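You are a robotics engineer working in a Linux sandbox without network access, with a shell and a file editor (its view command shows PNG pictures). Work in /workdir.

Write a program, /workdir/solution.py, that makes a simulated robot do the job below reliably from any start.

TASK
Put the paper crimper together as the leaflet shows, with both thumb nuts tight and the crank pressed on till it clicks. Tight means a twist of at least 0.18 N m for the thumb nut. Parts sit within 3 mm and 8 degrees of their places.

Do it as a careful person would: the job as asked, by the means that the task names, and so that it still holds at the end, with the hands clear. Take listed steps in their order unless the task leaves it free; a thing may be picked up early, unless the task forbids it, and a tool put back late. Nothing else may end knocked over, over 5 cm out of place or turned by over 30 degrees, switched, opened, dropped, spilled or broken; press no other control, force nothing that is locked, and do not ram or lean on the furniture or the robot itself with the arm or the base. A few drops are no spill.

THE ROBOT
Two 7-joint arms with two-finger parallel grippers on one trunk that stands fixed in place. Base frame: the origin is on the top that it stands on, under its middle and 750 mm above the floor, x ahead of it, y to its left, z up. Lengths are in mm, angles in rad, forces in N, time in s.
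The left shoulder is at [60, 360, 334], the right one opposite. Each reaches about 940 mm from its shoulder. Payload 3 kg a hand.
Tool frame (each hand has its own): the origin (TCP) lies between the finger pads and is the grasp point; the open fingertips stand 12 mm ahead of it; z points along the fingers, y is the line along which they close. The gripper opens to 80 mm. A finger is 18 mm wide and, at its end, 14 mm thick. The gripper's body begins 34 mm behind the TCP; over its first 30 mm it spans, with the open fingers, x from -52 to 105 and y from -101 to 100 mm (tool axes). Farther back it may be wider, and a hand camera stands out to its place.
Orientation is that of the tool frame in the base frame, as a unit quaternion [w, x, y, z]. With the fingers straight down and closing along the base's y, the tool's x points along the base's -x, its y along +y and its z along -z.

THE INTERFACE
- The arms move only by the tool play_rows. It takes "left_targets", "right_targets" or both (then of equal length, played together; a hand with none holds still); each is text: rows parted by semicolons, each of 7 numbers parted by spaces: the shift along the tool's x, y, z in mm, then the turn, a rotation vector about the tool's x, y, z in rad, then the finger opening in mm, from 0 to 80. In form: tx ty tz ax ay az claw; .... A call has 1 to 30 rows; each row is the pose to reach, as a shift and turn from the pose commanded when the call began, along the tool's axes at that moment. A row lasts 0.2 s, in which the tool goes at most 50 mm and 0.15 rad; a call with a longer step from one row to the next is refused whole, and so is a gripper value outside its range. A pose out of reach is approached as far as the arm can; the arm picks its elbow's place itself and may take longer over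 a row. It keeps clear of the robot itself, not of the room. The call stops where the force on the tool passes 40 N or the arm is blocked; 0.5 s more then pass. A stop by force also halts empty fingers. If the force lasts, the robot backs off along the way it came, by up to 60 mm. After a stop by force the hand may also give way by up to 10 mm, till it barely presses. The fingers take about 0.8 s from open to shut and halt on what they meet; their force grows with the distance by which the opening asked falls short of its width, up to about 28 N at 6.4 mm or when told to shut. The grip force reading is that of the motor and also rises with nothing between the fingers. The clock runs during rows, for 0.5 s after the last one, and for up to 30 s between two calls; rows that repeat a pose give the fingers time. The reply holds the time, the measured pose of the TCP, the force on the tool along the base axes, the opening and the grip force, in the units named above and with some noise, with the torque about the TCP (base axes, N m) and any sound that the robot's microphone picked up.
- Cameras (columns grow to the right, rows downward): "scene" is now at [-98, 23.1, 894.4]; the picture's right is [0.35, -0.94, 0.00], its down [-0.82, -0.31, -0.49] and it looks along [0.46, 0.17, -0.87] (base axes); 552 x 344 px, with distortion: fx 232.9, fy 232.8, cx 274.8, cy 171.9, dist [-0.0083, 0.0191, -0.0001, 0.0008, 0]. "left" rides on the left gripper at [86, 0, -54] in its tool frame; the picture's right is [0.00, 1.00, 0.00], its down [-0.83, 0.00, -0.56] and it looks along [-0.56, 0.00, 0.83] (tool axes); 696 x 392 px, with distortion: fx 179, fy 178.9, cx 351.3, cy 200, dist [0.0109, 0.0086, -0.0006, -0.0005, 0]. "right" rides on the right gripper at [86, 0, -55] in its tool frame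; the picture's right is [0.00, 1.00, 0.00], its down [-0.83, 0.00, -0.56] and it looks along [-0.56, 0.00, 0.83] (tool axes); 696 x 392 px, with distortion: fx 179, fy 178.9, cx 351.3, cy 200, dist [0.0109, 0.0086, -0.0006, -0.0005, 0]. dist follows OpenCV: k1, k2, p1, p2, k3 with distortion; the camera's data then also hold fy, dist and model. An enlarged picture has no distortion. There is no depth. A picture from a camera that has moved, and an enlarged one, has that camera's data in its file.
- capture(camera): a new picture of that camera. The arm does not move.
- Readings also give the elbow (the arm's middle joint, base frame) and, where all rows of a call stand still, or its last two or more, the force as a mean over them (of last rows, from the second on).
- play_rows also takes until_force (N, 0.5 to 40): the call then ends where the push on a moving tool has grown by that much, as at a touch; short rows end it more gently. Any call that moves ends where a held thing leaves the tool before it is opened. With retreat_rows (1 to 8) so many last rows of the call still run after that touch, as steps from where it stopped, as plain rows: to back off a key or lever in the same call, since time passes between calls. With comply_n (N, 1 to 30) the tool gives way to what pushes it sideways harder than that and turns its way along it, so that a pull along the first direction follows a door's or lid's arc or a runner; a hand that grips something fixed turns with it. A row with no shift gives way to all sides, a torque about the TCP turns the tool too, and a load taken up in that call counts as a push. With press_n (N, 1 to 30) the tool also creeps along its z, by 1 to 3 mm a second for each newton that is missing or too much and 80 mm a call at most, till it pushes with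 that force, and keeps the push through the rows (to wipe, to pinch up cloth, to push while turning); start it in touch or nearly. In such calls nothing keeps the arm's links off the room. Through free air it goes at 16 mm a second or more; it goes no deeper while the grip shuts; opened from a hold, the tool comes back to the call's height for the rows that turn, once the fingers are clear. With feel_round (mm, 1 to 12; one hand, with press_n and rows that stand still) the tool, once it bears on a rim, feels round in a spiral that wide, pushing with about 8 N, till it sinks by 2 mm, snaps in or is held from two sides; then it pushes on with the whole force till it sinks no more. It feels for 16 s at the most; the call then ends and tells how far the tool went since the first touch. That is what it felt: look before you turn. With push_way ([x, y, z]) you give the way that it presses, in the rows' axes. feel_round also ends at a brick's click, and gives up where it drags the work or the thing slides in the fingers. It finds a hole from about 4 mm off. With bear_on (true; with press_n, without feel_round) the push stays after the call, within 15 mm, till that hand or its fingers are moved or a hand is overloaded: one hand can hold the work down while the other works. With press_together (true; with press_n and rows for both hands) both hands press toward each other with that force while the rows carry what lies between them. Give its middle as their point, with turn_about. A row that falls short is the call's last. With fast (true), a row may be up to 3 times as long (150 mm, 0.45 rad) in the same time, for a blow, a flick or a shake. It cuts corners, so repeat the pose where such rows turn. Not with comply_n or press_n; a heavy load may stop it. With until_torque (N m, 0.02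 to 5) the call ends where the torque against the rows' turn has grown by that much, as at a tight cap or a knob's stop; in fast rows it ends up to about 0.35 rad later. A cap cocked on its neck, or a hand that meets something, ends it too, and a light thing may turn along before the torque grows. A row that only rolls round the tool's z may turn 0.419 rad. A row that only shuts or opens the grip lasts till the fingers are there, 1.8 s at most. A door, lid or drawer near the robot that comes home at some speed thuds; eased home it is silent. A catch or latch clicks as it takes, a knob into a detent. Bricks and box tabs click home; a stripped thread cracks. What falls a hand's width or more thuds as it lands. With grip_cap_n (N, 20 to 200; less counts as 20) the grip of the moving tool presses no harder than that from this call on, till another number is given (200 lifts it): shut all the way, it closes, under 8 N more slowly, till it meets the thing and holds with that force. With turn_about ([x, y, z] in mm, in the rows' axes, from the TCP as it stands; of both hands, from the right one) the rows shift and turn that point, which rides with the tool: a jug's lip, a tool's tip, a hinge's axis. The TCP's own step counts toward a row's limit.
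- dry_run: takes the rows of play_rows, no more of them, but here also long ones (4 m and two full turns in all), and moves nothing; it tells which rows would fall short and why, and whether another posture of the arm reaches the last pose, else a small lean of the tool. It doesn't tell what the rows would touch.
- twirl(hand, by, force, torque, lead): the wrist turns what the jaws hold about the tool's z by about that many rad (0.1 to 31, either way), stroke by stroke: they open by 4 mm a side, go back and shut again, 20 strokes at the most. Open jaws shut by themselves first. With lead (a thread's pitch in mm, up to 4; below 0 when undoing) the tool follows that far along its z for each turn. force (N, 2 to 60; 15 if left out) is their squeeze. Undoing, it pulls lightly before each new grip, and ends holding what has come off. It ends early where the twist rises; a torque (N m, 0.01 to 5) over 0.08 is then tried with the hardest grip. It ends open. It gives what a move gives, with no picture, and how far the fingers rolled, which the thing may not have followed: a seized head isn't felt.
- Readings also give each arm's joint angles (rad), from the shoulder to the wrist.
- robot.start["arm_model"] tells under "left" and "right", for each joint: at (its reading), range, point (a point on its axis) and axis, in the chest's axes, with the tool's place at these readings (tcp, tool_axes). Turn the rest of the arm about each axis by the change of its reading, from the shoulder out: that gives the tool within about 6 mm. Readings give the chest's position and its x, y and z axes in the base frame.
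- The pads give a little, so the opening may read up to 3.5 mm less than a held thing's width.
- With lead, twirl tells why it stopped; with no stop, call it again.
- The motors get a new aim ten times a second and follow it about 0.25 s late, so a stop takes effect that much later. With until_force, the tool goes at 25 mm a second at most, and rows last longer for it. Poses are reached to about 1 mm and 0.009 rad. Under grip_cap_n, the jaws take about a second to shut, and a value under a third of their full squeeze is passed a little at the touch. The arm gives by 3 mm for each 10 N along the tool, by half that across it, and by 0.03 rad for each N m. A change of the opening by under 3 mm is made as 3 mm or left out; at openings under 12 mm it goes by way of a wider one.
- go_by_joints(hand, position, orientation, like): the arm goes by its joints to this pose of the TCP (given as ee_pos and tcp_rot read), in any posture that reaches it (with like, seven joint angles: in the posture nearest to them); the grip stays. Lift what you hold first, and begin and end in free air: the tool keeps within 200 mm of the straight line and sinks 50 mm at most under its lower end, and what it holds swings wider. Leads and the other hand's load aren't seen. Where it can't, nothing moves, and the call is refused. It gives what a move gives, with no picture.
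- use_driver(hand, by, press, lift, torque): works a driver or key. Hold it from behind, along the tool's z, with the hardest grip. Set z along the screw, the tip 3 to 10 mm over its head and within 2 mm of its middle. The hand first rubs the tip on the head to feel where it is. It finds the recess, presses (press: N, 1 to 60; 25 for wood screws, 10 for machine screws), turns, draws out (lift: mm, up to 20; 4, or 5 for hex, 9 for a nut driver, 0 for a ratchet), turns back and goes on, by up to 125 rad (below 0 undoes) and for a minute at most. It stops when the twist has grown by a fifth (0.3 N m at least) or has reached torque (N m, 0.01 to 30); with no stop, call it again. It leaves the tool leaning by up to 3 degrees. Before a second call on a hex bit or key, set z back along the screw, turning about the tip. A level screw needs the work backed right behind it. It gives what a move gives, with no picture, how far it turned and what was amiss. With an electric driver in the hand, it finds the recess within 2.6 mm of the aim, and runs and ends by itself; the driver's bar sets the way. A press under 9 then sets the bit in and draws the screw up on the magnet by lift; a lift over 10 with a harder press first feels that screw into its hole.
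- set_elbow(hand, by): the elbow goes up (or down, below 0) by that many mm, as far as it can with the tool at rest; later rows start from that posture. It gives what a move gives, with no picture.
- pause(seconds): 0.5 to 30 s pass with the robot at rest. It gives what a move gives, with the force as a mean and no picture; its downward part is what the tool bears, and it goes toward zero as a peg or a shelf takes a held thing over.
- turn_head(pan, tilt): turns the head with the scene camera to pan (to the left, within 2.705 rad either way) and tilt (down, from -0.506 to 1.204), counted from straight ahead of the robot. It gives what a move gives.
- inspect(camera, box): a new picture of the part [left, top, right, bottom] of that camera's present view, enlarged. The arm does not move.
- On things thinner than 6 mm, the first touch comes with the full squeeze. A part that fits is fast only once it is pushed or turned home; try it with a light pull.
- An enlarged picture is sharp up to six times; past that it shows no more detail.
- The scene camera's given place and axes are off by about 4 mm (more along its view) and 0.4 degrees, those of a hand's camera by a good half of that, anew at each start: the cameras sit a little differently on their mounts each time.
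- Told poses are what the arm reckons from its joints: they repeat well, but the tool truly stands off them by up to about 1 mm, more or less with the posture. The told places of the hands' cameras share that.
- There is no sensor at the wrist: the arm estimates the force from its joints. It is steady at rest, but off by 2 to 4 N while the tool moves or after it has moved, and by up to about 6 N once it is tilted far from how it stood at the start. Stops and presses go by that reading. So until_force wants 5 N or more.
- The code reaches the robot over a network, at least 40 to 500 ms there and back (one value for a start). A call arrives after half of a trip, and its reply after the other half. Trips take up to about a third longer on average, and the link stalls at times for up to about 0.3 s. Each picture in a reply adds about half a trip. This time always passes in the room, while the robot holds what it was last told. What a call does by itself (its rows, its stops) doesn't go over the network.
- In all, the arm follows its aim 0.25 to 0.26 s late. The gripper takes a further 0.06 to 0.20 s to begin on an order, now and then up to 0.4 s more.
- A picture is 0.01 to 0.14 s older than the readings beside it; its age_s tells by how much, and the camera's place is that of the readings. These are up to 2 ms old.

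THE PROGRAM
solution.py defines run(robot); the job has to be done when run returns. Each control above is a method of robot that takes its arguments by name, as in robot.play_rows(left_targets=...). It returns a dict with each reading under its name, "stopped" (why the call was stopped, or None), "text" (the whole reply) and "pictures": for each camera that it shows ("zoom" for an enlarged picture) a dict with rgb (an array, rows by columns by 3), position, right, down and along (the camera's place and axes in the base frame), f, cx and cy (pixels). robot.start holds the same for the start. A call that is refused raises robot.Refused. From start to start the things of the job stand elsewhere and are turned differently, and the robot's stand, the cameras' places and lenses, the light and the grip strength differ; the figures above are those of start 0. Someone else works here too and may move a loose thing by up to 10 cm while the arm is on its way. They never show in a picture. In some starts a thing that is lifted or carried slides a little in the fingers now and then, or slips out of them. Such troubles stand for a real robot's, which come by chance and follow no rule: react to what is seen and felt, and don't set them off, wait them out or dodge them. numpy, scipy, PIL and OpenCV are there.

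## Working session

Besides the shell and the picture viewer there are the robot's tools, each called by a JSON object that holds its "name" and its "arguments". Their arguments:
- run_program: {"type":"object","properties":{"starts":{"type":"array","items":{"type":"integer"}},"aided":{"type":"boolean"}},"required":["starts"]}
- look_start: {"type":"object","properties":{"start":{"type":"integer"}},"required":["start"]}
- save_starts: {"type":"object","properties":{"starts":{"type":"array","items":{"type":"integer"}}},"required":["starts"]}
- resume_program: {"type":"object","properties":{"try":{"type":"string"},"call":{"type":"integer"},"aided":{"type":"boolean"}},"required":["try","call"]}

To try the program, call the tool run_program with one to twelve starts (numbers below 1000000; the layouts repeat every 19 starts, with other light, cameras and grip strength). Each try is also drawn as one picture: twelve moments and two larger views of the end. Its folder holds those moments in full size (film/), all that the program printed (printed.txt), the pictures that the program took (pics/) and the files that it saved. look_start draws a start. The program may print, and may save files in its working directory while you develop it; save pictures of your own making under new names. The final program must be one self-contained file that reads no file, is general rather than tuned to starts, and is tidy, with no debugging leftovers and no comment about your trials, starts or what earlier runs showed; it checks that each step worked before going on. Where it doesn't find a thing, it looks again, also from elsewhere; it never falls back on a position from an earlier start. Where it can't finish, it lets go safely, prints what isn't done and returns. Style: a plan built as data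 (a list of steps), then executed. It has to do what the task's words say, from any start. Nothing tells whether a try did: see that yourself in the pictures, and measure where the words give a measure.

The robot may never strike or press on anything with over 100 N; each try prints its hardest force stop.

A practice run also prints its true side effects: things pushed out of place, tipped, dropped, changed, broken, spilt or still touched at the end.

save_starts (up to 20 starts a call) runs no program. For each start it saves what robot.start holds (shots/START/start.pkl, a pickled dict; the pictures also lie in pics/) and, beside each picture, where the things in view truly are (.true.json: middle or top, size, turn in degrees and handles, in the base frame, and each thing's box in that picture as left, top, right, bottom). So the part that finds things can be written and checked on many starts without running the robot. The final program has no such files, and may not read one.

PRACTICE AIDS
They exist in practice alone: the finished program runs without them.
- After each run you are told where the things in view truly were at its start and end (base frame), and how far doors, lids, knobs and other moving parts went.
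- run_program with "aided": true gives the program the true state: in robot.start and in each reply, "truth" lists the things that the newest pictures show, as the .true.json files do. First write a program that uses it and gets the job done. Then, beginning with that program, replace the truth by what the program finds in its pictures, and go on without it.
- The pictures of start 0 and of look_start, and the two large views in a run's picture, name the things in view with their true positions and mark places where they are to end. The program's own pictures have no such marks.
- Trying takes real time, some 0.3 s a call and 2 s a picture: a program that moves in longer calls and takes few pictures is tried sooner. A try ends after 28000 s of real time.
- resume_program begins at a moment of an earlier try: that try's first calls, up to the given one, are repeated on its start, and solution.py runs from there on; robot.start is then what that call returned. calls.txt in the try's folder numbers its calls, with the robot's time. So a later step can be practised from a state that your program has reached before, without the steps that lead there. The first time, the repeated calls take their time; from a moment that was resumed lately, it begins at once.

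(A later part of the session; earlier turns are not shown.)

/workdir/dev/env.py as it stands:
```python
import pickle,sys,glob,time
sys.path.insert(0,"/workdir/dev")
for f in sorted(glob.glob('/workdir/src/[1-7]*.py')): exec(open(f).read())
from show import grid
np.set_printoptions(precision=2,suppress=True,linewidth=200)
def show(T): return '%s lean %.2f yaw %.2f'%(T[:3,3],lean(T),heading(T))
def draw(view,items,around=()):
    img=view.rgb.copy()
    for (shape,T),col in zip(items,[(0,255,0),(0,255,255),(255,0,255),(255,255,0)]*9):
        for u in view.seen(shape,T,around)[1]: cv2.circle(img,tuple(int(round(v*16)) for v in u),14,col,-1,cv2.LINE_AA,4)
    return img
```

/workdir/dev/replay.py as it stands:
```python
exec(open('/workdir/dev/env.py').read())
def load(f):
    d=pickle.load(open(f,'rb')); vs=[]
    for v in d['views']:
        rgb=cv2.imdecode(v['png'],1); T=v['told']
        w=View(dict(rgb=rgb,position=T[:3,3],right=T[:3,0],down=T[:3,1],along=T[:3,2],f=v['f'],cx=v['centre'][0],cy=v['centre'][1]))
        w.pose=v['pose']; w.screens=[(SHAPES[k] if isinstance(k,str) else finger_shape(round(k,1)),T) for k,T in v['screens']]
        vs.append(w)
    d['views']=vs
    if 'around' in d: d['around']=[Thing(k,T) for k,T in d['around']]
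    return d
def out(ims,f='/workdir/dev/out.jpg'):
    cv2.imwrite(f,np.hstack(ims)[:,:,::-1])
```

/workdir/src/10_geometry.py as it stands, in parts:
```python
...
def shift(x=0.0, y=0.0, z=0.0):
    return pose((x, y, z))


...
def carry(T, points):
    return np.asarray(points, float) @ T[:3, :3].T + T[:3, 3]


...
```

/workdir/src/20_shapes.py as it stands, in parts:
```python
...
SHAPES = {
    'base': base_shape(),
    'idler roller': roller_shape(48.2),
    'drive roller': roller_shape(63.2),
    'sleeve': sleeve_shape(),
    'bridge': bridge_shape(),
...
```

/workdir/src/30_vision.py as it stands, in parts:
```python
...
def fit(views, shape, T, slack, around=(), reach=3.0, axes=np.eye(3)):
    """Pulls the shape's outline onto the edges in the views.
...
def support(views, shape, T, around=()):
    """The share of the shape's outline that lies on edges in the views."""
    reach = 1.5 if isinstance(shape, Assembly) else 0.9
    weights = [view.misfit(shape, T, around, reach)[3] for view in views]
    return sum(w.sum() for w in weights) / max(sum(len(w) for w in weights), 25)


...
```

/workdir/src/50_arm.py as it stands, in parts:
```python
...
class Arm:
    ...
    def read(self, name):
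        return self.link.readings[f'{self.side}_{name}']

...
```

```bash
cd /workdir && python3 - <<'EOF'
exec(open('dev/replay.py').read())
d=load('runs/035_start24/o056_held.pkl'); v=d['views'][0]; S=SHAPES[d['kind']]
out([draw(v,[(S,d['before'])]),draw(v,[(S,d['after'])])])
axes=d['tool'][:3,:3]
print(len(v.screens))
for slide,reach in ((0, 2), (0, 5), (3, 5), (6, 5), (9, 5)):
    T=fit([v],S,shift(z=-slide)@d['before'],[3,.5,3,1,10,5],reach=reach,axes=axes); print(slide,reach,support([v],S,T),(carry(T,S.middle)-carry(d['before'],S.middle))@axes,show(T))
EOF
grep -h " HOLD" runs/03[1-5]*/trace.txt | awk '{print}' | sed 's/ lean.*mid/ mid/' | cut -c7-170 | awk '{print}' | grep -v "sup 0.[6-9]" | head -70
```

```text
1
0 2 0.3397900830588279 [-0.12 -0.21  0.02] [265.08 -74.68  99.74] lean 4.44 yaw 106.20
0 5 0.4596940358189802 [ 1.88 -0.31 -0.36] [266.23 -78.09  98.41] lean 14.82 yaw 106.01
3 5 0.5048882184972963 [-2.74 -0.07  6.88] [262.77 -67.69  98.61] lean 4.74 yaw 105.04
6 5 0.5005749726849256 [ 0.87 -0.07  4.78] [263.81 -71.17  96.52] lean 4.63 yaw 105.26
9 5 0.44786688817667886 [ 3.72 -0.07  2.59] [264.54 -73.55  95.25] lean 11.47 yaw 105.63
o035_held shift [-0.73 -0.5  -0.16] turn [-0.01 -0.15  0.01] sup 0.58 [316.06 106.24  99.86] mid [316.1 106.2 106.9] TRUE [316.0, 105.0, 108.0] yaw -84.0 tilt 1
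o053_held shift [-1.15 -0.27 -0.14] turn [-0.26 -0.06  0.73] sup 0.57 [315.5   17.93  99.03] mid [299.8  11.  123. ] TRUE [299.0, 10.0, 123.0] yaw -157.0 tilt 2
o054_held shift [-0.49  0.25  0.1 ] turn [0.53 0.37 1.4 ] sup 0.54 [263.26 -29.99  99.01] mid [248.1 -37.1 123.2] TRUE [249.0, -38.0, 123.0] yaw -155.0 tilt 3
o060_held shift [ 0.78 -0.42  1.37] turn [ 1.35  5.41 -1.28] sup 0.59 [308.91 120.14 100.63] mid [292.4 126.8 124.1] TRUE [292.0, 126.0, 123.0] yaw 153.0 tilt 4
o029_held shift [0.09 0.11 1.83] turn [-0.02 -4.15 -1.84] sup 0.58 [310.98  28.89  99.91] mid [310.   30.2 119.3] TRUE [310.0, 31.0, 119.0] yaw -155.0 tilt 178
o029_held shift [-0.4   0.49 -0.41] turn [-0.   -0.98 -0.06] sup 0.59 [343.32  39.48 100.62] mid [343.3  39.4 104.6] TRUE [344.0, 37.0, 105.0] yaw -79.0 tilt 0
o034_held shift [-0.32  0.77 -0.16] turn [ 0.08 -0.26 -0.03] sup 0.57 [306.94  57.61 100.  ] mid [307.   57.6 107. ] TRUE [308.0, 58.0, 108.0] yaw -64.0 tilt 0
o027_held shift [ 0.86  0.2  -1.83] turn [-0.46  0.53 -0.09] sup 0.53 [310.76  45.12 101.67] mid [310.8  45.2 105.7] TRUE [311.0, 45.0, 105.0] yaw -92.0 tilt 10
o017_held shift [-1.89 -0.16 -1.94] turn [-0.1  -6.01 -0.25] sup 0.47 [302.25 111.63 102.28] mid [301.8 109.6 121.7] TRUE [301.0, 106.0, 125.0] yaw 42.0 tilt 5
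o023_held shift [-2.92  0.15  1.15] turn [-0.01 -3.54 -0.68] sup 0.45 [315.55 -66.55  96.94] mid [315.  -65.3 116.4] TRUE [315.0, -65.0, 118.0] yaw -166.0 tilt 10
o047_held shift [ 2.71  0.13 -1.55] turn [-0.02  5.88  0.23] sup 0.59 [266.53  52.7   99.63] mid [265.9  53.  106.6] TRUE [264.0, 54.0, 107.0] yaw 67.0 tilt 0
o056_held shift [-2.68 -0.07  6.84] turn [-0.02 -4.58  0.86] sup 0.51 [262.78 -67.76  98.58] mid [262.9 -68.3 105.6] TRUE [261.0, -64.0, 108.0] yaw 176.0 tilt 0
```

View /workdir/dev/out.jpg

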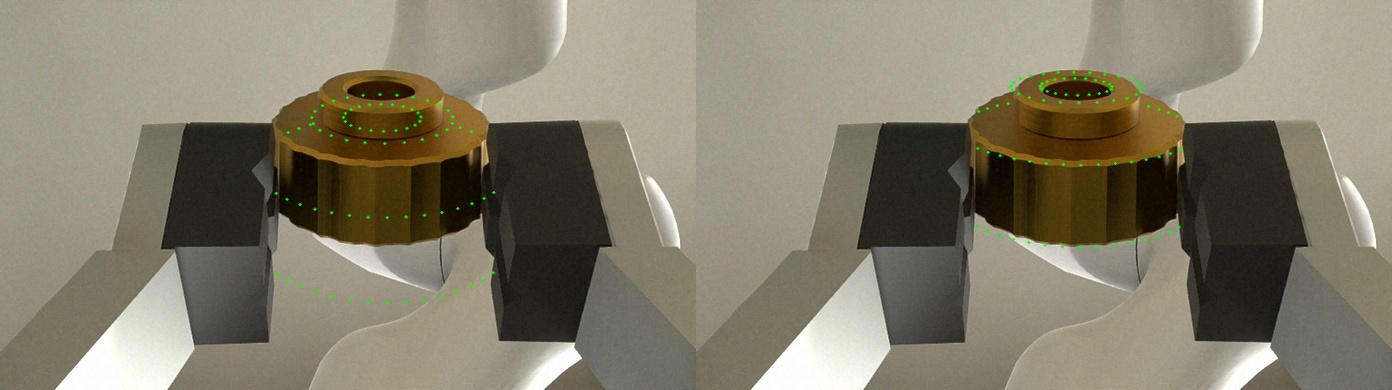

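```bash
cd /workdir && wc -l src/*.py && cat src/10_geometry.py src/20_shapes.py
```

```text
   65 src/10_geometry.py
  231 src/20_shapes.py
  152 src/30_vision.py
  252 src/40_survey.py
  227 src/50_arm.py
  347 src/60_plan.py
  637 src/70_job.py
 1911 total
"""Puts the paper crimper together with a two-armed robot.

The scene camera finds the parts by colour and outline; the hands' cameras then measure them
and the base from close by. Every grasp is chosen by reach and clearance, every insertion is
guarded by force, and every step is checked. PLAN, at the end, lists the steps.
"""
from collections import namedtuple
from functools import lru_cache
from itertools import product

import cv2
import numpy as np
from numpy.linalg import inv, norm
from scipy.spatial.distance import cdist
from scipy.spatial.transform import Rotation

UP = np.array([0.0, 0.0, 1.0])


# ---------------------------------------------------------------- poses (4 x 4, mm)

def pose(position=(0, 0, 0), rotation=np.eye(3)):
    T = np.eye(4)
    T[:3, :3], T[:3, 3] = rotation, position
    return T


def shift(x=0.0, y=0.0, z=0.0):
    return pose((x, y, z))


def turn(axis, degrees):
    return pose(rotation=Rotation.from_euler(axis, degrees, degrees=True).as_matrix())


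def twist(v):
    return pose(v[:3], Rotation.from_rotvec(v[3:]).as_matrix())


def untwist(T):
    return np.r_[T[:3, 3], Rotation.from_matrix(T[:3, :3]).as_rotvec()]


def carry(T, points):
    return np.asarray(points, float) @ T[:3, :3].T + T[:3, 3]


def heading(T):
    """Direction of the x axis seen from above, in degrees."""
    return np.degrees(np.arctan2(T[1, 0], T[0, 0]))


def lean(T):
    """Angle of the z axis from the vertical, in degrees."""
    return np.degrees(np.arccos(np.clip(T[2, 2], -1, 1)))


def wrap(angle, period=360.0):
    return (angle + period / 2) % period - period / 2


def downward(position, yaw, pitch=0.0):
    """Tool pose with the fingers down; a positive pitch raises the hand's camera."""
    return pose(position) @ turn('z', yaw) @ turn('y', 180 + pitch)


# ---------------------------------------------------------------- shapes of the things

def ring(x, y, z, radius, count=32):
    """Outline samples: rows of a point and the tangent there."""
    a = np.arange(count) * 2 * np.pi / count
    c, s, o = np.cos(a), np.sin(a), np.zeros(count)
    return np.c_[x + radius * c, y + radius * s, z + o, -s, c, o]


def line(a, b, count, spare=0.08):
    a, b = np.array(a, float), np.array(b, float)
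    along = np.linspace(spare, 1 - spare, count)[:, None]
    return np.c_[a + along * (b - a), np.tile((b - a) / norm(b - a), (count, 1))]


def polygon(corners, z, count, spare=0.08):
    return np.vstack([line([*a, z], [*b, z], count, spare)
                      for a, b in zip(corners, np.roll(corners, -1, 0))])


def rectangle(x0, x1, y0, y1, z, count):
    return polygon(np.array([[x0, y0], [x1, y0], [x1, y1], [x0, y1]]), z, count)


def span(a, b, pitch):
    return np.linspace(a, b, int(np.ceil(abs(b - a) / pitch)) + 1)


def hulls(rods=(), boxes=()):
    """Points that span each of the convex pieces."""
    pieces = [np.vstack([ring(x, y, z, radius, 16)[:, :3] for z in ends])
              for x, y, radius, *ends in rods]
    return pieces + [np.array(list(product(box[:2], box[2:4], box[4:]))) for box in boxes]


class Shape:
    """A rigid thing: its visible edges, and its bulk as upright rods and boxes.

    A rod is (x, y, radius, foot, top), a box (x0, x1, y0, y1, z0, z1).
    The sides of the rods in `smooth` show as straight edges.
    """

    def __init__(self, edges, rods=(), boxes=(), smooth=()):
        self.edges = np.vstack(edges)
        self.rods, self.boxes, self.smooth = list(rods), list(boxes), list(smooth)
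        self.hulls = hulls(self.rods, self.boxes)
        skin = [self.edges[:, :3]]
        for x, y, radius, foot, top in self.rods:
            skin += [ring(x, y, z, radius, int(radius * 1.5) + 4)[:, :3] for z in span(foot, top, 7)]
        for x0, x1, y0, y1, z0, z1 in self.boxes:
            count = int(max(x1 - x0, y1 - y0) / 6) + 2
            skin += [rectangle(x0, x1, y0, y1, z, count)[:, :3] for z in (z0, z1)]
            skin.append([(x, y, z1) for x in span(x0, x1, 13) for y in span(y0, y1, 13)])
        self.skin = np.vstack(skin)
        self.middle = (self.skin.min(0) + self.skin.max(0)) / 2
        self.radius = norm(self.skin - self.middle, axis=1).max()

    def outline(self, eye):
        rows = [self.edges]
        for x, y, radius, foot, top in self.smooth:
            bearing = np.arctan2(eye[1] - y, eye[0] - x)
            half = np.arccos(min(radius / np.hypot(eye[0] - x, eye[1] - y), 1))
            for a in (bearing - half, bearing + half):
                at = x + radius * np.cos(a), y + radius * np.sin(a)
                rows.append(line([*at, foot], [*at, top], min(int((top - foot) / 2) + 2, 14)))
        return np.vstack(rows)

    def hides(self, eye, points, grow):
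        """Which points lie behind the bulk, grown by so many mm, seen from the eye."""
        ray = points - eye
        ray[np.abs(ray) < 1e-9] = 1e-9
        hidden = np.zeros(len(points), bool)
        for x, y, radius, foot, top in self.rods:
            off = eye[:2] - (x, y)
            a, b = (ray[:, :2] ** 2).sum(1), ray[:, :2] @ off
            root = np.sqrt(np.maximum(b * b - a * (off @ off - (radius + grow) ** 2), 0))
            ends = (np.array([[foot - grow], [top + grow]]) - eye[2]) / ray[:, 2]
            enter = np.maximum((-b - root) / a, ends.min(0))
            leave = np.minimum((-b + root) / a, ends.max(0))
            hidden |= (enter < leave) & (enter < 1) & (leave > 0)
        for box in self.boxes:
            low = (np.array(box[0::2]) - grow - eye) / ray
            high = (np.array(box[1::2]) + grow - eye) / ray
            enter, leave = np.minimum(low, high).max(1), np.maximum(low, high).min(1)
            hidden |= (enter < leave) & (enter < 1) & (leave > 0)
        return hidden


TEETH = 14
TOOTH = 360 / TEETH
PLATE_TOP, PIN_TOP, POST_TOP = 15.5, 35.0, 75.0
PIN_X, POST_X = 21.3, 65.0


def base_shape(straight_edges=True):
    """The x axis points from the white pin to the pink one."""
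    edges, rods = [], []
    for side in (-1, 1):
        edges += [ring(side * PIN_X, 0, PLATE_TOP + 0.05, 16.75, 40),
                  ring(side * PIN_X, 0, PLATE_TOP + 0.6, 8, 20),
                  ring(side * PIN_X, 0, PIN_TOP, 3, 20), ring(side * POST_X, 0, POST_TOP, 3, 32)]
        rods += [(side * PIN_X, 0, 4, PLATE_TOP + 1, PIN_TOP - 1),
                 (side * POST_X, 0, 4, PLATE_TOP + 1, POST_TOP - 1)]
    if straight_edges:
        edges += [rectangle(-82.1, 82.1, -42.2, 42.2, PLATE_TOP - 0.1, 16),
                  rectangle(-82.4, 82.4, -42.4, 42.4, 0.6, 16)]
    plate = (-82.1, 82.1, -42.2, 42.2, 0.6, PLATE_TOP - 0.1)
    return Shape(edges, rods, [plate], rods if straight_edges else ())


def roller_shape(height):
    """A tooth points along x."""
    corners = np.array([(r * np.cos(a + w / r), r * np.sin(a + w / r))
                        for a in np.radians(TOOTH * np.arange(TEETH))
                        for r, w in ((17.4, -2.7), (24, -1.05), (24, 1.05), (17.4, 2.7))])
    shaft = (0, 0, 4, 37, height - 1)
    edges = [polygon(corners, 36, 2, 0.3), polygon(corners, 0, 2, 0.3), ring(0, 0, height, 2.8, 16)]
    return Shape(edges, [(0, 0, 22.5, 0.5, 35), (0, 0, 17.4, 0, 36), shaft], smooth=[shaft])


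def sleeve_shape():
    body = (0, 0, 9.15, 0.5, 38.5)
    edges = [ring(0, 0, 0.5, 9.15), ring(0, 0, 38.5, 9.15), ring(0, 0, 0.3, 4.5, 20),
             ring(0, 0, 38.7, 4.5, 20)]
    return Shape(edges, [body], smooth=[body])


def bridge_shape():
    edges = [rectangle(-77.8, 77.8, -13.9, 13.9, z, 14) for z in (0.1, 7.9)]
    edges += [ring(x, 0, z, 4.7, 20) for x in (-POST_X, -PIN_X, PIN_X, POST_X) for z in (0.1, 7.9)]
    return Shape(edges, boxes=[(-77.8, 77.8, -13.9, 13.9, 0.1, 7.9)])


def nut_shape():
    wheel, boss = (0, 0, 14.3, 5.2, 13.9), (0, 0, 8, 0.2, 5.2)
    edges = [ring(0, 0, 13.9, 14.3, 48), ring(0, 0, 5.2, 14.3, 48), ring(0, 0, 0.2, 8, 24),
             ring(0, 0, 13.9, 4.4, 20), ring(0, 0, 0.2, 4.4, 20)]
    return Shape(edges, [wheel, boss], smooth=[wheel])


def crank_shape():
    """The hub stands on the origin, the arm runs along x to the knob."""
    hub, knob = (0, 0, 9, 0.5, 25.3), (35.2, 0, 8, 32, 46)
    edges = [ring(0, 0, 0.3, 8.8), ring(0, 0, 14, 9), ring(0, 0, 25.7, 8.6),
             ring(35.2, 0, 47.6, 7.1)]
    for z in (18.7, 25.2):
        edges += [line([10, y, z], [41.5, y, z], 10) for y in (-5.3, 5.3)]
        edges.append(line([41.9, -5, z], [41.9, 5, z], 3))
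    return Shape(edges, [hub, knob, (35.2, 0, 5, 25.5, 32), (35.2, 0, 7.1, 46, 47.6)],
                 [(0, 41.9, -5.3, 5.3, 18.7, 25.2)], [hub, knob])


def board_shape(pegs, blocks):
    edges = [rectangle(-90, 90, -100, 100, 5.8, 24)]
    edges += [ring(x, y, top, radius, 12) for x, y, radius, _, top in pegs]
    edges += [rectangle(*block[:4], block[5], 2) for block in blocks]
    return Shape(edges, pegs, [(-90, 90, -100, 100, 0, 5.8)] + blocks, pegs)


def leaflet_shape():
    """The sheet, with y running up from the middle of its foot."""
    return Shape([rectangle(-210, 210, 0, 297, 0, 60)], boxes=[(-210, 210, 0, 297, -4, 0)])


PAD_BACK, PAD_TIP, PAD_HALF = -5.0, 13.5, 9.0


@lru_cache(maxsize=None)
def finger_shape(opening):
    """The fingers and the gripper's body in the tool frame; the edges are those of the pads."""
    edges, boxes = [], [(-22, 22, -101, 101, -100, -34)]
    for side in (-1, 1):
        inner, outer = side * (opening / 2 + 1.5), side * (opening / 2 + 9.75)
        edges += [line([x, inner, z], [x, outer, z], 8, 0.15)
                  for x, z in ((8.85, PAD_BACK), (-8.85, PAD_BACK), (8.7, PAD_BACK + 15.5))]
        edges.append(line([8.85, outer, PAD_BACK], [8.7, outer, PAD_BACK + 15.5], 12))
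        for near, far, z0, z1 in ((0, 14, PAD_BACK, PAD_TIP), (8, 21, -16, PAD_BACK),
                                  (14, 28, -34, -14)):
            ys = sorted(side * (opening / 2 + y) for y in (near, far))
            boxes.append((-8.7, 8.7, *ys, z0, z1))
    return Shape(edges, boxes=boxes)


@lru_cache(maxsize=None)
def hand_shape(opening):
    """The fingers and the body, with the plug on one side of it and the camera on the other."""
    fingers = finger_shape(opening)
    return Shape([fingers.edges], boxes=fingers.boxes + [(-52, -20, -20, 20, -100, -48),
                                                         (20, 106, -35, 35, -100, -42)])


BASE_CIRCLES = base_shape(straight_edges=False)
TIP = Shape([ring(0, 0, 0, 2.9)], [(0, 0, 4, -10, -1)], smooth=[(0, 0, 4, -10, -1)])
SHAPES = {
    'base': base_shape(),
    'idler roller': roller_shape(48.2),
    'drive roller': roller_shape(63.2),
    'sleeve': sleeve_shape(),
    'bridge': bridge_shape(),
    'thumb nut': nut_shape(),
    'crank': crank_shape(),
    'leaflet': leaflet_shape(),
    'roller board': board_shape(
        [(x, -50.5, 3.4, 6, 21) for x in (-48, 48)],
        [(x - 4, x + 4, y, y + 7, 6, 22) for x in (-40, 40) for y in (23, 60)]),
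    'fittings board': board_shape(
        [(-50, -70, 3.2, 6, 22), (35, -70, 3.2, 6, 22), (-50, -3, 2.9, 6, 15),
         (35, -3, 2.9, 6, 15), (-35, 65, 3, 6, 18)], [(-5, 3, 59, 71, 6, 24)]),
}


class Assembly:
    """The shape of the base with the parts on it. Loose and toothed parts only hide the others."""

    def __init__(self, parts):
        base = SHAPES['base']
        self.middle, self.radius, self.skin = base.middle, base.radius, base.skin
        self.members = [(base, np.eye(4))] + [(part.shape, part.seat) for part in parts]
        self.showing = self.members[:1] + [
            (part.shape, part.seat) for part in parts
            if part.placed and part.kind in ('sleeve', 'bridge', 'thumb nut')]

    def outline(self, eye):
        outlines = [(shape.outline(carry(inv(T), eye)), T) for shape, T in self.showing]
        return np.vstack([np.c_[carry(T, rows[:, :3]), rows[:, 3:] @ T[:3, :3].T]
                          for rows, T in outlines])

    def hides(self, eye, points, grow):
        return np.any([shape.hides(carry(inv(T), eye), carry(inv(T), points), grow)
                       for shape, T in self.members], 0)
```

```bash
cd /workdir && cat src/30_vision.py src/40_survey.py
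```

```text
# ---------------------------------------------------------------- fitting shapes to pictures

def camera_pose(picture):
    """The camera's x runs to the right, its y down and its z along the view."""
    axes = np.c_[picture['right'], picture['down'], picture['along']]
    return pose(picture['position'], Rotation.from_matrix(axes).as_matrix())


class View:
    """An undistorted picture, the pose of its camera, and what screens things from it."""

    def __init__(self, picture, offset=(0, 0, 0), mount_error=np.eye(4)):
        self.told = pose(offset) @ camera_pose(picture)
        self.pose = self.told @ mount_error
        self.f, self.centre = picture['f'], np.array([picture['cx'], picture['cy']])
        self.rgb = picture['rgb']
        self.size = np.array(self.rgb.shape[1::-1])
        lab = cv2.cvtColor(self.rgb.astype(np.float32) / 255, cv2.COLOR_RGB2Lab)
        self.lab = cv2.GaussianBlur(lab, (0, 0), 0.9) * np.float32([1, 1.3, 1.3])
        self.screens = []

    def project(self, points):
        d = (points - self.pose[:3, 3]) @ self.pose[:3, :3]
        return self.f * d[..., :2] / np.maximum(d[..., 2:], 1) + self.centre

    def holds(self, pixels):
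        return ((pixels > 3) & (pixels < self.size - 4)).all(-1)

    def seen(self, shape, T, around=()):
        """The outline points of a shape that show in the picture, their pixels and normals."""
        eye = self.pose[:3, 3]
        own = carry(inv(T), eye)
        rows = shape.outline(own)
        rows = rows[~shape.hides(own, rows[:, :3], -0.15)]
        points = carry(T, rows[:, :3])
        pixels = self.project(points)
        shown = self.holds(pixels)
        for other, place in [*around, *self.screens]:
            back = inv(place)
            shown &= ~other.hides(carry(back, eye), carry(back, points), 0.6)
        along = self.project(points + 0.05 * rows[:, 3:] @ T[:3, :3].T) - pixels
        normals = along[:, ::-1] * [-1, 1] / np.maximum(norm(along, axis=1), 1e-9)[:, None]
        return points[shown], pixels[shown], normals[shown]

    def nearest_edges(self, pixels, normals, reach):
        """Signed distance in pixels along each normal to the likeliest edge, and its contrast."""
        steps = np.arange(-np.ceil(reach) - 2, np.ceil(reach) + 3)
        rungs = pixels[:, None] + steps[:, None] * normals[:, None]
        aside = normals[:, None, ::-1] * [1, -1]
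        profile = sum(sample(self.lab, rungs + k * aside) for k in (-1.2, 0, 1.2)) / 3
        slope = norm(profile[:, 2:] - profile[:, :-2], axis=2) / 2
        before, at, after = slope[:, :-2], slope[:, 1:-1], slope[:, 2:]
        merit = (at >= before) * (at >= after) * np.sqrt(at) * np.exp(-(steps[2:-2] / reach) ** 2)
        best = np.arange(len(pixels)), merit.argmax(1)
        a, b, c = before[best], at[best], after[best]
        found = merit[best] > 0
        fine = found * 0.5 * (a - c) / np.minimum(a - 2 * b + c, -1e-6)
        return steps[2:-2][best[1]] + fine, b * found

    def misfit(self, shape, T, around, reach):
        """For each outline point: its place, its pull in mm, the pull's direction and weight."""
        points, pixels, normals = self.seen(shape, T, around)
        if not len(points):
            return points, np.zeros(0), points, np.zeros(0)
        scale = self.f / ((points - self.pose[:3, 3]) @ self.pose[:3, 2])
        reach = max(reach, 1.5 / scale.mean())
        off, contrast = self.nearest_edges(pixels, normals, min(reach * scale.mean(), 60))
        ways = np.c_[normals, -(normals * (pixels - self.centre)).sum(1) / self.f]
        pull = off / scale
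        weight = np.clip((contrast - 0.6) / 1.6, 0, 1) / (1 + (2.5 * pull / reach) ** 2)
        return points, pull, ways @ self.pose[:3, :3].T, weight


def sample(image, pixels):
    pixels = pixels.astype(np.float32)
    return cv2.remap(image, pixels[..., 0], pixels[..., 1], cv2.INTER_LINEAR,
                     borderMode=cv2.BORDER_REPLICATE)


def lever(points, ways, frame):
    """How far each point moves along its way for a small twist of the frame."""
    R = frame[:3, :3]
    return np.c_[ways @ R, np.cross(points - frame[:3, 3], ways) @ R]


def fit(views, shape, T, slack, around=(), reach=3.0, axes=np.eye(3)):
    """Pulls the shape's outline onto the edges in the views.

    `slack` tells how far T may be off: along the axes in mm, then about them in degrees.
    """
    stiffness = (0.6 / (np.array(slack) * [1, 1, 1, *np.radians([1, 1, 1])])) ** 2
    frame = pose(carry(T, shape.middle), axes)
    start, moved = inv(frame) @ T, np.zeros(6)
    for reach in np.geomspace(reach, 0.5, 8):
        A, b = np.diag(stiffness), -stiffness * moved
        for view in views:
            points, pull, ways, weight = view.misfit(shape, T, around, reach)
            J = lever(points, ways, frame @ pose(moved[:3]))
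            A, b = A + J.T @ (J * weight[:, None]), b + J.T @ (weight * pull)
        step = np.linalg.solve(A, b)
        moved = untwist(pose(moved[:3] + step[:3], (twist(step) @ twist(moved))[:3, :3]))
        T = frame @ twist(moved) @ start
    return T


def support(views, shape, T, around=()):
    """The share of the shape's outline that lies on edges in the views."""
    reach = 1.5 if isinstance(shape, Assembly) else 0.9
    weights = [view.misfit(shape, T, around, reach)[3] for view in views]
    return sum(w.sum() for w in weights) / max(sum(len(w) for w in weights), 25)


def scatter(T, radius, count=8):
    """The pose, shifted sideways in all directions."""
    return [pose(step) @ T for step in ring(0, 0, 0, radius, count)[:, :3]]


def sighting(view, base):
    """Where one view alone shows the base."""
    def best(starts, reach):
        fits = [fit([view], SHAPES['base'], T, [6, 6, 6, 0.03, 0.03, 5], (), reach) for T in starts]
        return max(fits, key=lambda T: support([view], SHAPES['base'], T))

    rough = best([base, *scatter(base, 8), *scatter(base, 16, 12)], 7)
    return best([shift(z=z) @ T for T in (rough, *scatter(rough, 4, 4)) for z in (-6, 0, 6)], 5)


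def fit_mount(base_views, base, pad_view, pads):
    """How a hand's camera truly sits, from views of the base and of the hand's own pads.

    At first the base is taken to lie on the table; the pads, once in reach, tell its height.
    """
    sightings = np.array([sighting(view, base) for view in base_views])
    design = np.vstack([np.c_[np.eye(3)[:, :2], -view.told[:3, :3]] for view in base_views])
    x, y, *displaced = np.linalg.lstsq(design, sightings[:, :3, 3].ravel(), rcond=None)[0]
    error, base = pose(displaced), pose((x, y, 0), sightings[0, :3, :3])
    for reach in np.geomspace(3, 0.5, 16):
        coarse = reach > 1.8
        stiffness = np.r_[1e-3, 1e-3, 1e4 if coarse else 0.3, 2e3, 2e3, 1e-3, [0.1] * 3, [2e4] * 3]
        A, b = np.diag(stiffness), np.zeros(12)
        b[6:] = -stiffness[6:] * untwist(error)
        shape = SHAPES['base'] if coarse else BASE_CIRCLES
        subjects = [(view, shape, base, 1) for view in base_views]
        for view, shape, T, loose in subjects + [(pad_view, *pads, 0)] * (not coarse):
            view.pose = view.told @ error
            points, pull, ways, weight = view.misfit(shape, T, (), reach)
            J = np.c_[loose * lever(points, ways, base), -lever(points, ways, view.pose)]
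            A, b = A + J.T @ (J * weight[:, None]), b + J.T @ (weight * pull)
        step = np.linalg.solve(A, b)
        base, error = base @ twist(step[:6]), error @ twist(step[6:])
    return error, base


# ---------------------------------------------------------------- finding things on the table

class Thing:
    """`rivals` are other ways in which it may lie, as changes to its pose.

    A part on the base has its pose there in `seat`, and is `placed` once seen to be right.
    """

    def __init__(self, kind, place, shape=None):
        self.kind, self.shape, self.pose = kind, shape or SHAPES[kind], place
        self.rivals, self.seat, self.placed = [], None, False

    def __iter__(self):
        return iter((self.shape, self.pose))

    @property
    def middle(self):
        return carry(self.pose, self.shape.middle)

    @property
    def skin(self):
        return carry(self.pose, self.shape.skin)

    def neighbours(self, things, gap=50):
        return [other for other in things if other is not self and other.kind != 'leaflet'
                and norm(other.middle - self.middle) < other.shape.radius + self.shape.radius + gap]


def attitudes(tilt, azimuths=(0,), spins=(0,)):
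    return [turn('z', a) @ turn('y', tilt) @ turn('z', s) for a in azimuths for s in spins]


def roller_looks(tint, coloured_from, tilt_on_shaft):
    standing = attitudes(0, np.arange(3) * TOOTH / 3) + attitudes(12, range(0, 360, 60), (0, 13))
    fallen = (attitudes(90, range(0, 360, 20), [TOOTH / 2])
              + attitudes(tilt_on_shaft, range(0, 360, 30), [TOOTH / 2]))
    return [(tint, hulls([(0, 0, 22, coloured_from, 36)]), standing),
            (tint, hulls([(0, 0, 21, 0, 36)]), fallen)]


BOARD_LOOKS = [('wood', hulls(boxes=[(-90, 90, -100, 100, 0, 6)]), attitudes(0, range(0, 360, 4)))]

# Colours as log(red / green) and log(blue / green), counted from the table top's.
TINTS = {'table': (0, 0), 'wood': (0.22, -0.18), 'teal': (-0.37, 0.2), 'white': (-0.05, 0.13),
         'pink': (0.42, 0.22), 'brass': (0.19, -0.7)}

# For each kind, in the order of the search: its colour, the coloured pieces, the ways it may rest.
LOOKS = {
    'base': [('teal', SHAPES['base'].hulls[-1:], attitudes(0, range(0, 180, 6)))],
    'leaflet': [('print', hulls(boxes=[(-210, 210, 0, 50, 0, 0)]),
                 [turn('z', a) @ turn('x', 63) for a in range(-120, -59, 3)])],
    'fittings board': BOARD_LOOKS,
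    'roller board': BOARD_LOOKS,
    'bridge': [('teal', SHAPES['bridge'].hulls, attitudes(0, range(0, 180, 6)))],
    'drive roller': roller_looks('pink', 0, 127),
    'idler roller': roller_looks('white', 33, 149),
    'crank': [('pink', SHAPES['crank'].hulls[::4],
               attitudes(90, range(0, 360, 10), (-90, 90)) + attitudes(0, range(0, 360, 20)))],
    'thumb nut': [('brass', SHAPES['thumb nut'].hulls,
                   attitudes(0) + attitudes(35, range(0, 360, 45)) + attitudes(180)
                   + attitudes(90, range(0, 360, 45)))],
    'sleeve': [('white', hulls([(0, 0, 9, 38, 39)]), attitudes(0)),
               ('white', hulls([(0, 0, 7.5, 0, 39)]), attitudes(90, range(0, 180, 12)))],
}


INVENTORY = [*LOOKS, 'thumb nut', 'sleeve']

# Flat things that others may lie on: half their length and width, and their height.
SLABS = {'base': (82.5, 42.5, PLATE_TOP), 'roller board': (90, 100, 6), 'fittings board': (90, 100, 6)}
CRADLE_TOP = 18
SURE = 0.56
WORK_AREA = (60, 540, -440, 500)
MAST_SHADOW = 110


def floor_height(things, points, grow=0.0):
    """The height of the table top, or of a slab on it, under the points."""
    height = np.zeros(np.shape(points)[:-1])
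    for thing in things:
        if thing.kind in SLABS:
            *halves, top = SLABS[thing.kind]
            over = np.abs(carry(inv(thing.pose), points)[..., :2]) < np.add(halves, grow)
            height = np.maximum(height, top * over.all(-1))
    return height


class Survey:
    """Pictures taken from one place, laid flat on the table at 1 mm a pixel and sorted by colour."""

    def __init__(self, views):
        self.views, self.eye = views, views[0].pose[:3, 3]
        x0, x1, y0, y1 = WORK_AREA
        self.corner = np.array([x0, y0])
        ground = np.dstack(np.meshgrid(np.arange(x0, x1), np.arange(y0, y1), [0.0]))
        rgb, central = np.zeros(ground.shape, np.float32), np.full(ground.shape[:2], 0.495)
        for view in views:
            pixels = view.project(ground)
            outward = np.abs(pixels / view.size - 0.5).max(-1)
            better = outward < central
            rgb[better], central[better] = sample(view.rgb, pixels)[better], outward[better]
        shown = (central < 0.495) & (norm(ground, axis=2) > MAST_SHADOW)
        level = np.log(cv2.GaussianBlur(rgb, (0, 0), 0.8) + 8)
        tint = level[..., ::2] - level[..., 1:2]
        tint -= np.median(tint[shown][::7], 0)
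        nearest = np.argmin([((tint - np.float32(t)) ** 2).sum(-1) for t in TINTS.values()], 0)
        self.fields = {name: np.float32(shown * (2 * (nearest == k) - 1))
                       for k, name in enumerate(TINTS)}
        self.fields['print'] = np.max([self.fields[name] for name in ('white', 'teal', 'pink')], 0)

    def flatten(self, points):
        drop = self.eye[2] / np.maximum(self.eye[2] - points[..., 2:], 1)
        return (self.eye + (points - self.eye) * drop)[..., :2] - self.corner

    def share(self, tint, points):
        return sample(self.fields[tint], self.flatten(points)[None]).mean()

    def cover(self, thing):
        """Takes a known thing out of the search; what lies on a slab stays in it."""
        for piece in thing.shape.hulls:
            outline = cv2.convexHull(np.int32(self.flatten(carry(thing.pose, piece)).round()))
            for tint in [LOOKS[thing.kind][0][0]] if thing.kind in SLABS else self.fields:
                cv2.fillConvexPoly(self.fields[tint], outline, 0)
                cv2.polylines(self.fields[tint], [outline], True, 0, 3)

    def seeds(self, tint, size):
        """Places on the table behind the densest patches of a colour."""
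        shrunk = cv2.resize(np.maximum(self.fields[tint], 0), None, fx=0.25, fy=0.25,
                            interpolation=cv2.INTER_AREA)
        near, wide = (cv2.GaussianBlur(shrunk, (0, 0), size / k) for k in (14, 6))
        density = near - wide
        peaks = np.argwhere((density > 0.08) & (density == cv2.dilate(density, np.ones((5, 5)))))
        peaks = sorted(peaks, key=lambda peak: -density[tuple(peak)])
        return [np.r_[4 * peak[::-1] + 1.5 + self.corner, 0] for peak in peaks[:10]]

    def match(self, tint, pieces, T, size):
        """Slides a silhouette over its colour; gives the best match (1 at most) and that pose."""
        outlines = [self.flatten(carry(T, piece)) for piece in pieces]
        grain, roam = max(1, round(size / 55)), 12 + np.ptp(pieces[0], axis=0).max() / 2
        low = np.vstack(outlines).min(0) - 5 * grain
        extent = np.int32((np.vstack(outlines).max(0) - low) / grain + 6)
        inside = np.zeros(extent[::-1], np.uint8)
        for outline in outlines:
            corners = np.int32((outline - low) / grain * 16)
            cv2.fillConvexPoly(inside, cv2.convexHull(corners), 1, shift=4)
        rim = cv2.dilate(inside, np.ones((7, 7))) - inside
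        steps = int(roam / grain)
        window = cv2.warpAffine(self.fields[tint], np.c_[np.eye(2) * grain, low - steps * grain],
                                tuple(extent + 2 * steps), flags=cv2.WARP_INVERSE_MAP)
        stencil = np.float32(inside / inside.sum() - rim / rim.sum()) / 2
        _, score, _, at = cv2.minMaxLoc(cv2.matchTemplate(window, stencil, cv2.TM_CCORR))
        nearer = 1 - carry(T, pieces[0]).mean(0)[2] / self.eye[2]
        return score, shift(*(np.array(at) - steps) * grain * nearer) @ T

    def guesses(self, kind, things):
        """Lists of matches and poses, one list for each patch of the thing's colour."""
        shape = SHAPES[kind]
        for tint, pieces, rests in LOOKS[kind]:
            points = np.vstack(pieces)
            size = np.sqrt(np.prod(np.sort(np.ptp(points, axis=0))[1:]))
            for seed in self.seeds(tint, size):
                ray, matches = (self.eye - seed) / self.eye[2], []
                for R in rests:
                    middle = carry(R, points.mean(0))
                    height = middle[2] - carry(R, shape.skin)[:, 2].min()
                    floor = floor_height(things, seed + (height + 6) * ray, grow=2)
                    height += CRADLE_TOP if kind == 'bridge' and floor else floor
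                    T = pose(seed + height * ray - middle) @ R
                    matches.append(self.match(tint, pieces, T, size))
                yield sorted(matches, key=lambda match: -match[0])

    def find(self, kind, things, like=None):
        """The likeliest thing of a kind that is not among the known ones, or None.

        One that is `like` a thing seen before has that one's shape and points roughly its way.
        """
        best, found = 0, None
        for matches in sorted(self.guesses(kind, things), key=lambda m: -m[0][0])[:3]:
            for score, T in matches[:10]:
                if score < max(0.3, matches[0][0] - 0.12):
                    break
                if like and T[:, 0] @ like.pose[:, 0] < 0:
                    T = T @ turn('z', 180)
                thing = Thing(kind, T, like and like.shape)
                around = thing.neighbours(things)
                if kind in SLABS or kind == 'leaflet':
                    views, slack, reach = self.views, [4, 4, 0.1, 0.1, 0.1, 4], 6
                else:
                    views = [min(self.views, key=lambda view: np.abs(
                        view.project(thing.middle) / view.size - 0.5).max())]
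                    slack, reach = [4, 4, 0.5, 5, 5, 6], 4
                thing.pose = fit(views, thing.shape, T, slack, around, reach)
                edges = support(views, *thing, around)
                if score + edges > (0.9 if like else 1) and score + 2 * edges > best:
                    thing.rivals = [inv(thing.pose) @ rival for _, rival in matches[:18]]
                    best, found = score + 2 * edges, thing
        return found

    def pinker_end(self, base):
        """+1 where the base's x axis points to the pink pin, else -1."""
        shares = [self.share('pink', carry(base, ring(x, 0, PLATE_TOP, 12)[:, :3]))
                  for x in (-PIN_X, PIN_X)]
        return 1 if shares[1] > shares[0] else -1


def upright(T):
    return pose(T[:3, 3]) @ turn('z', heading(T))


def jolts(shape, T, degrees, dice, count=30):
    """The pose, shifted by some mm and turned about the thing's middle at random."""
    spread = np.repeat([3.5, np.radians(degrees)], 3)
    about = pose(shape.middle)
    return [T @ about @ twist(dice.normal(0, spread)) @ inv(about) for _ in range(count)]


def locate(views, thing, things):
    """Measures a thing's pose in close views from two sides; tells whether it is there.

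    A loose part that fits none of the expected poses well is sought in any attitude.
    """
    shape, around, flat = thing.shape, thing.neighbours(things), thing.kind in SLABS
    slack = [6, 6, 0.1, 0.03, 0.03, 10] if flat else [6, 6, 2, 6, 6, 10]

    def merit(T):
        points = carry(T, shape.skin)
        sunk = (floor_height(around, points, grow=-2) - points[:, 2]).max()
        return support(views, shape, T, around) - 0.1 * max(sunk - 3.5, 0)

    def best(starts, slack):
        return max((fit(views, shape, T, slack, around, 5) for T in starts), key=merit)

    starts = [thing.pose] + [thing.pose @ rival for rival in thing.rivals if not flat]
    T = best(starts, slack)
    if merit(T) < SURE:
        T = best([T] + [near for start in starts[:4] for near in scatter(start, 9)], slack)
    dice, lead = np.random.default_rng(0), T
    for degrees in (8, 30, 60, 8, 90, 30, 8) if thing.seat is None and not flat else ():
        if merit(T) < SURE:
            starts = jolts(shape, lead, degrees, dice) + jolts(shape, thing.pose, degrees, dice)
            lead = best([lead] + starts, [6, 6, 6, 20, 20, 20])
            T = lead if merit(lead) >= SURE else T
    if merit(T) < 0.45:
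        return False
    if lean(T) < 2:
        T = fit(views, shape, upright(T), [2, 2, slack[2], 0.01, 0.01, 5], around, 1)
    elif thing.kind in ('sleeve', 'thumb nut'):
        T = T @ turn('z', np.degrees(np.arctan2(T[2, 1], T[2, 0])))
    thing.pose, thing.rivals = T, []
    return True
```

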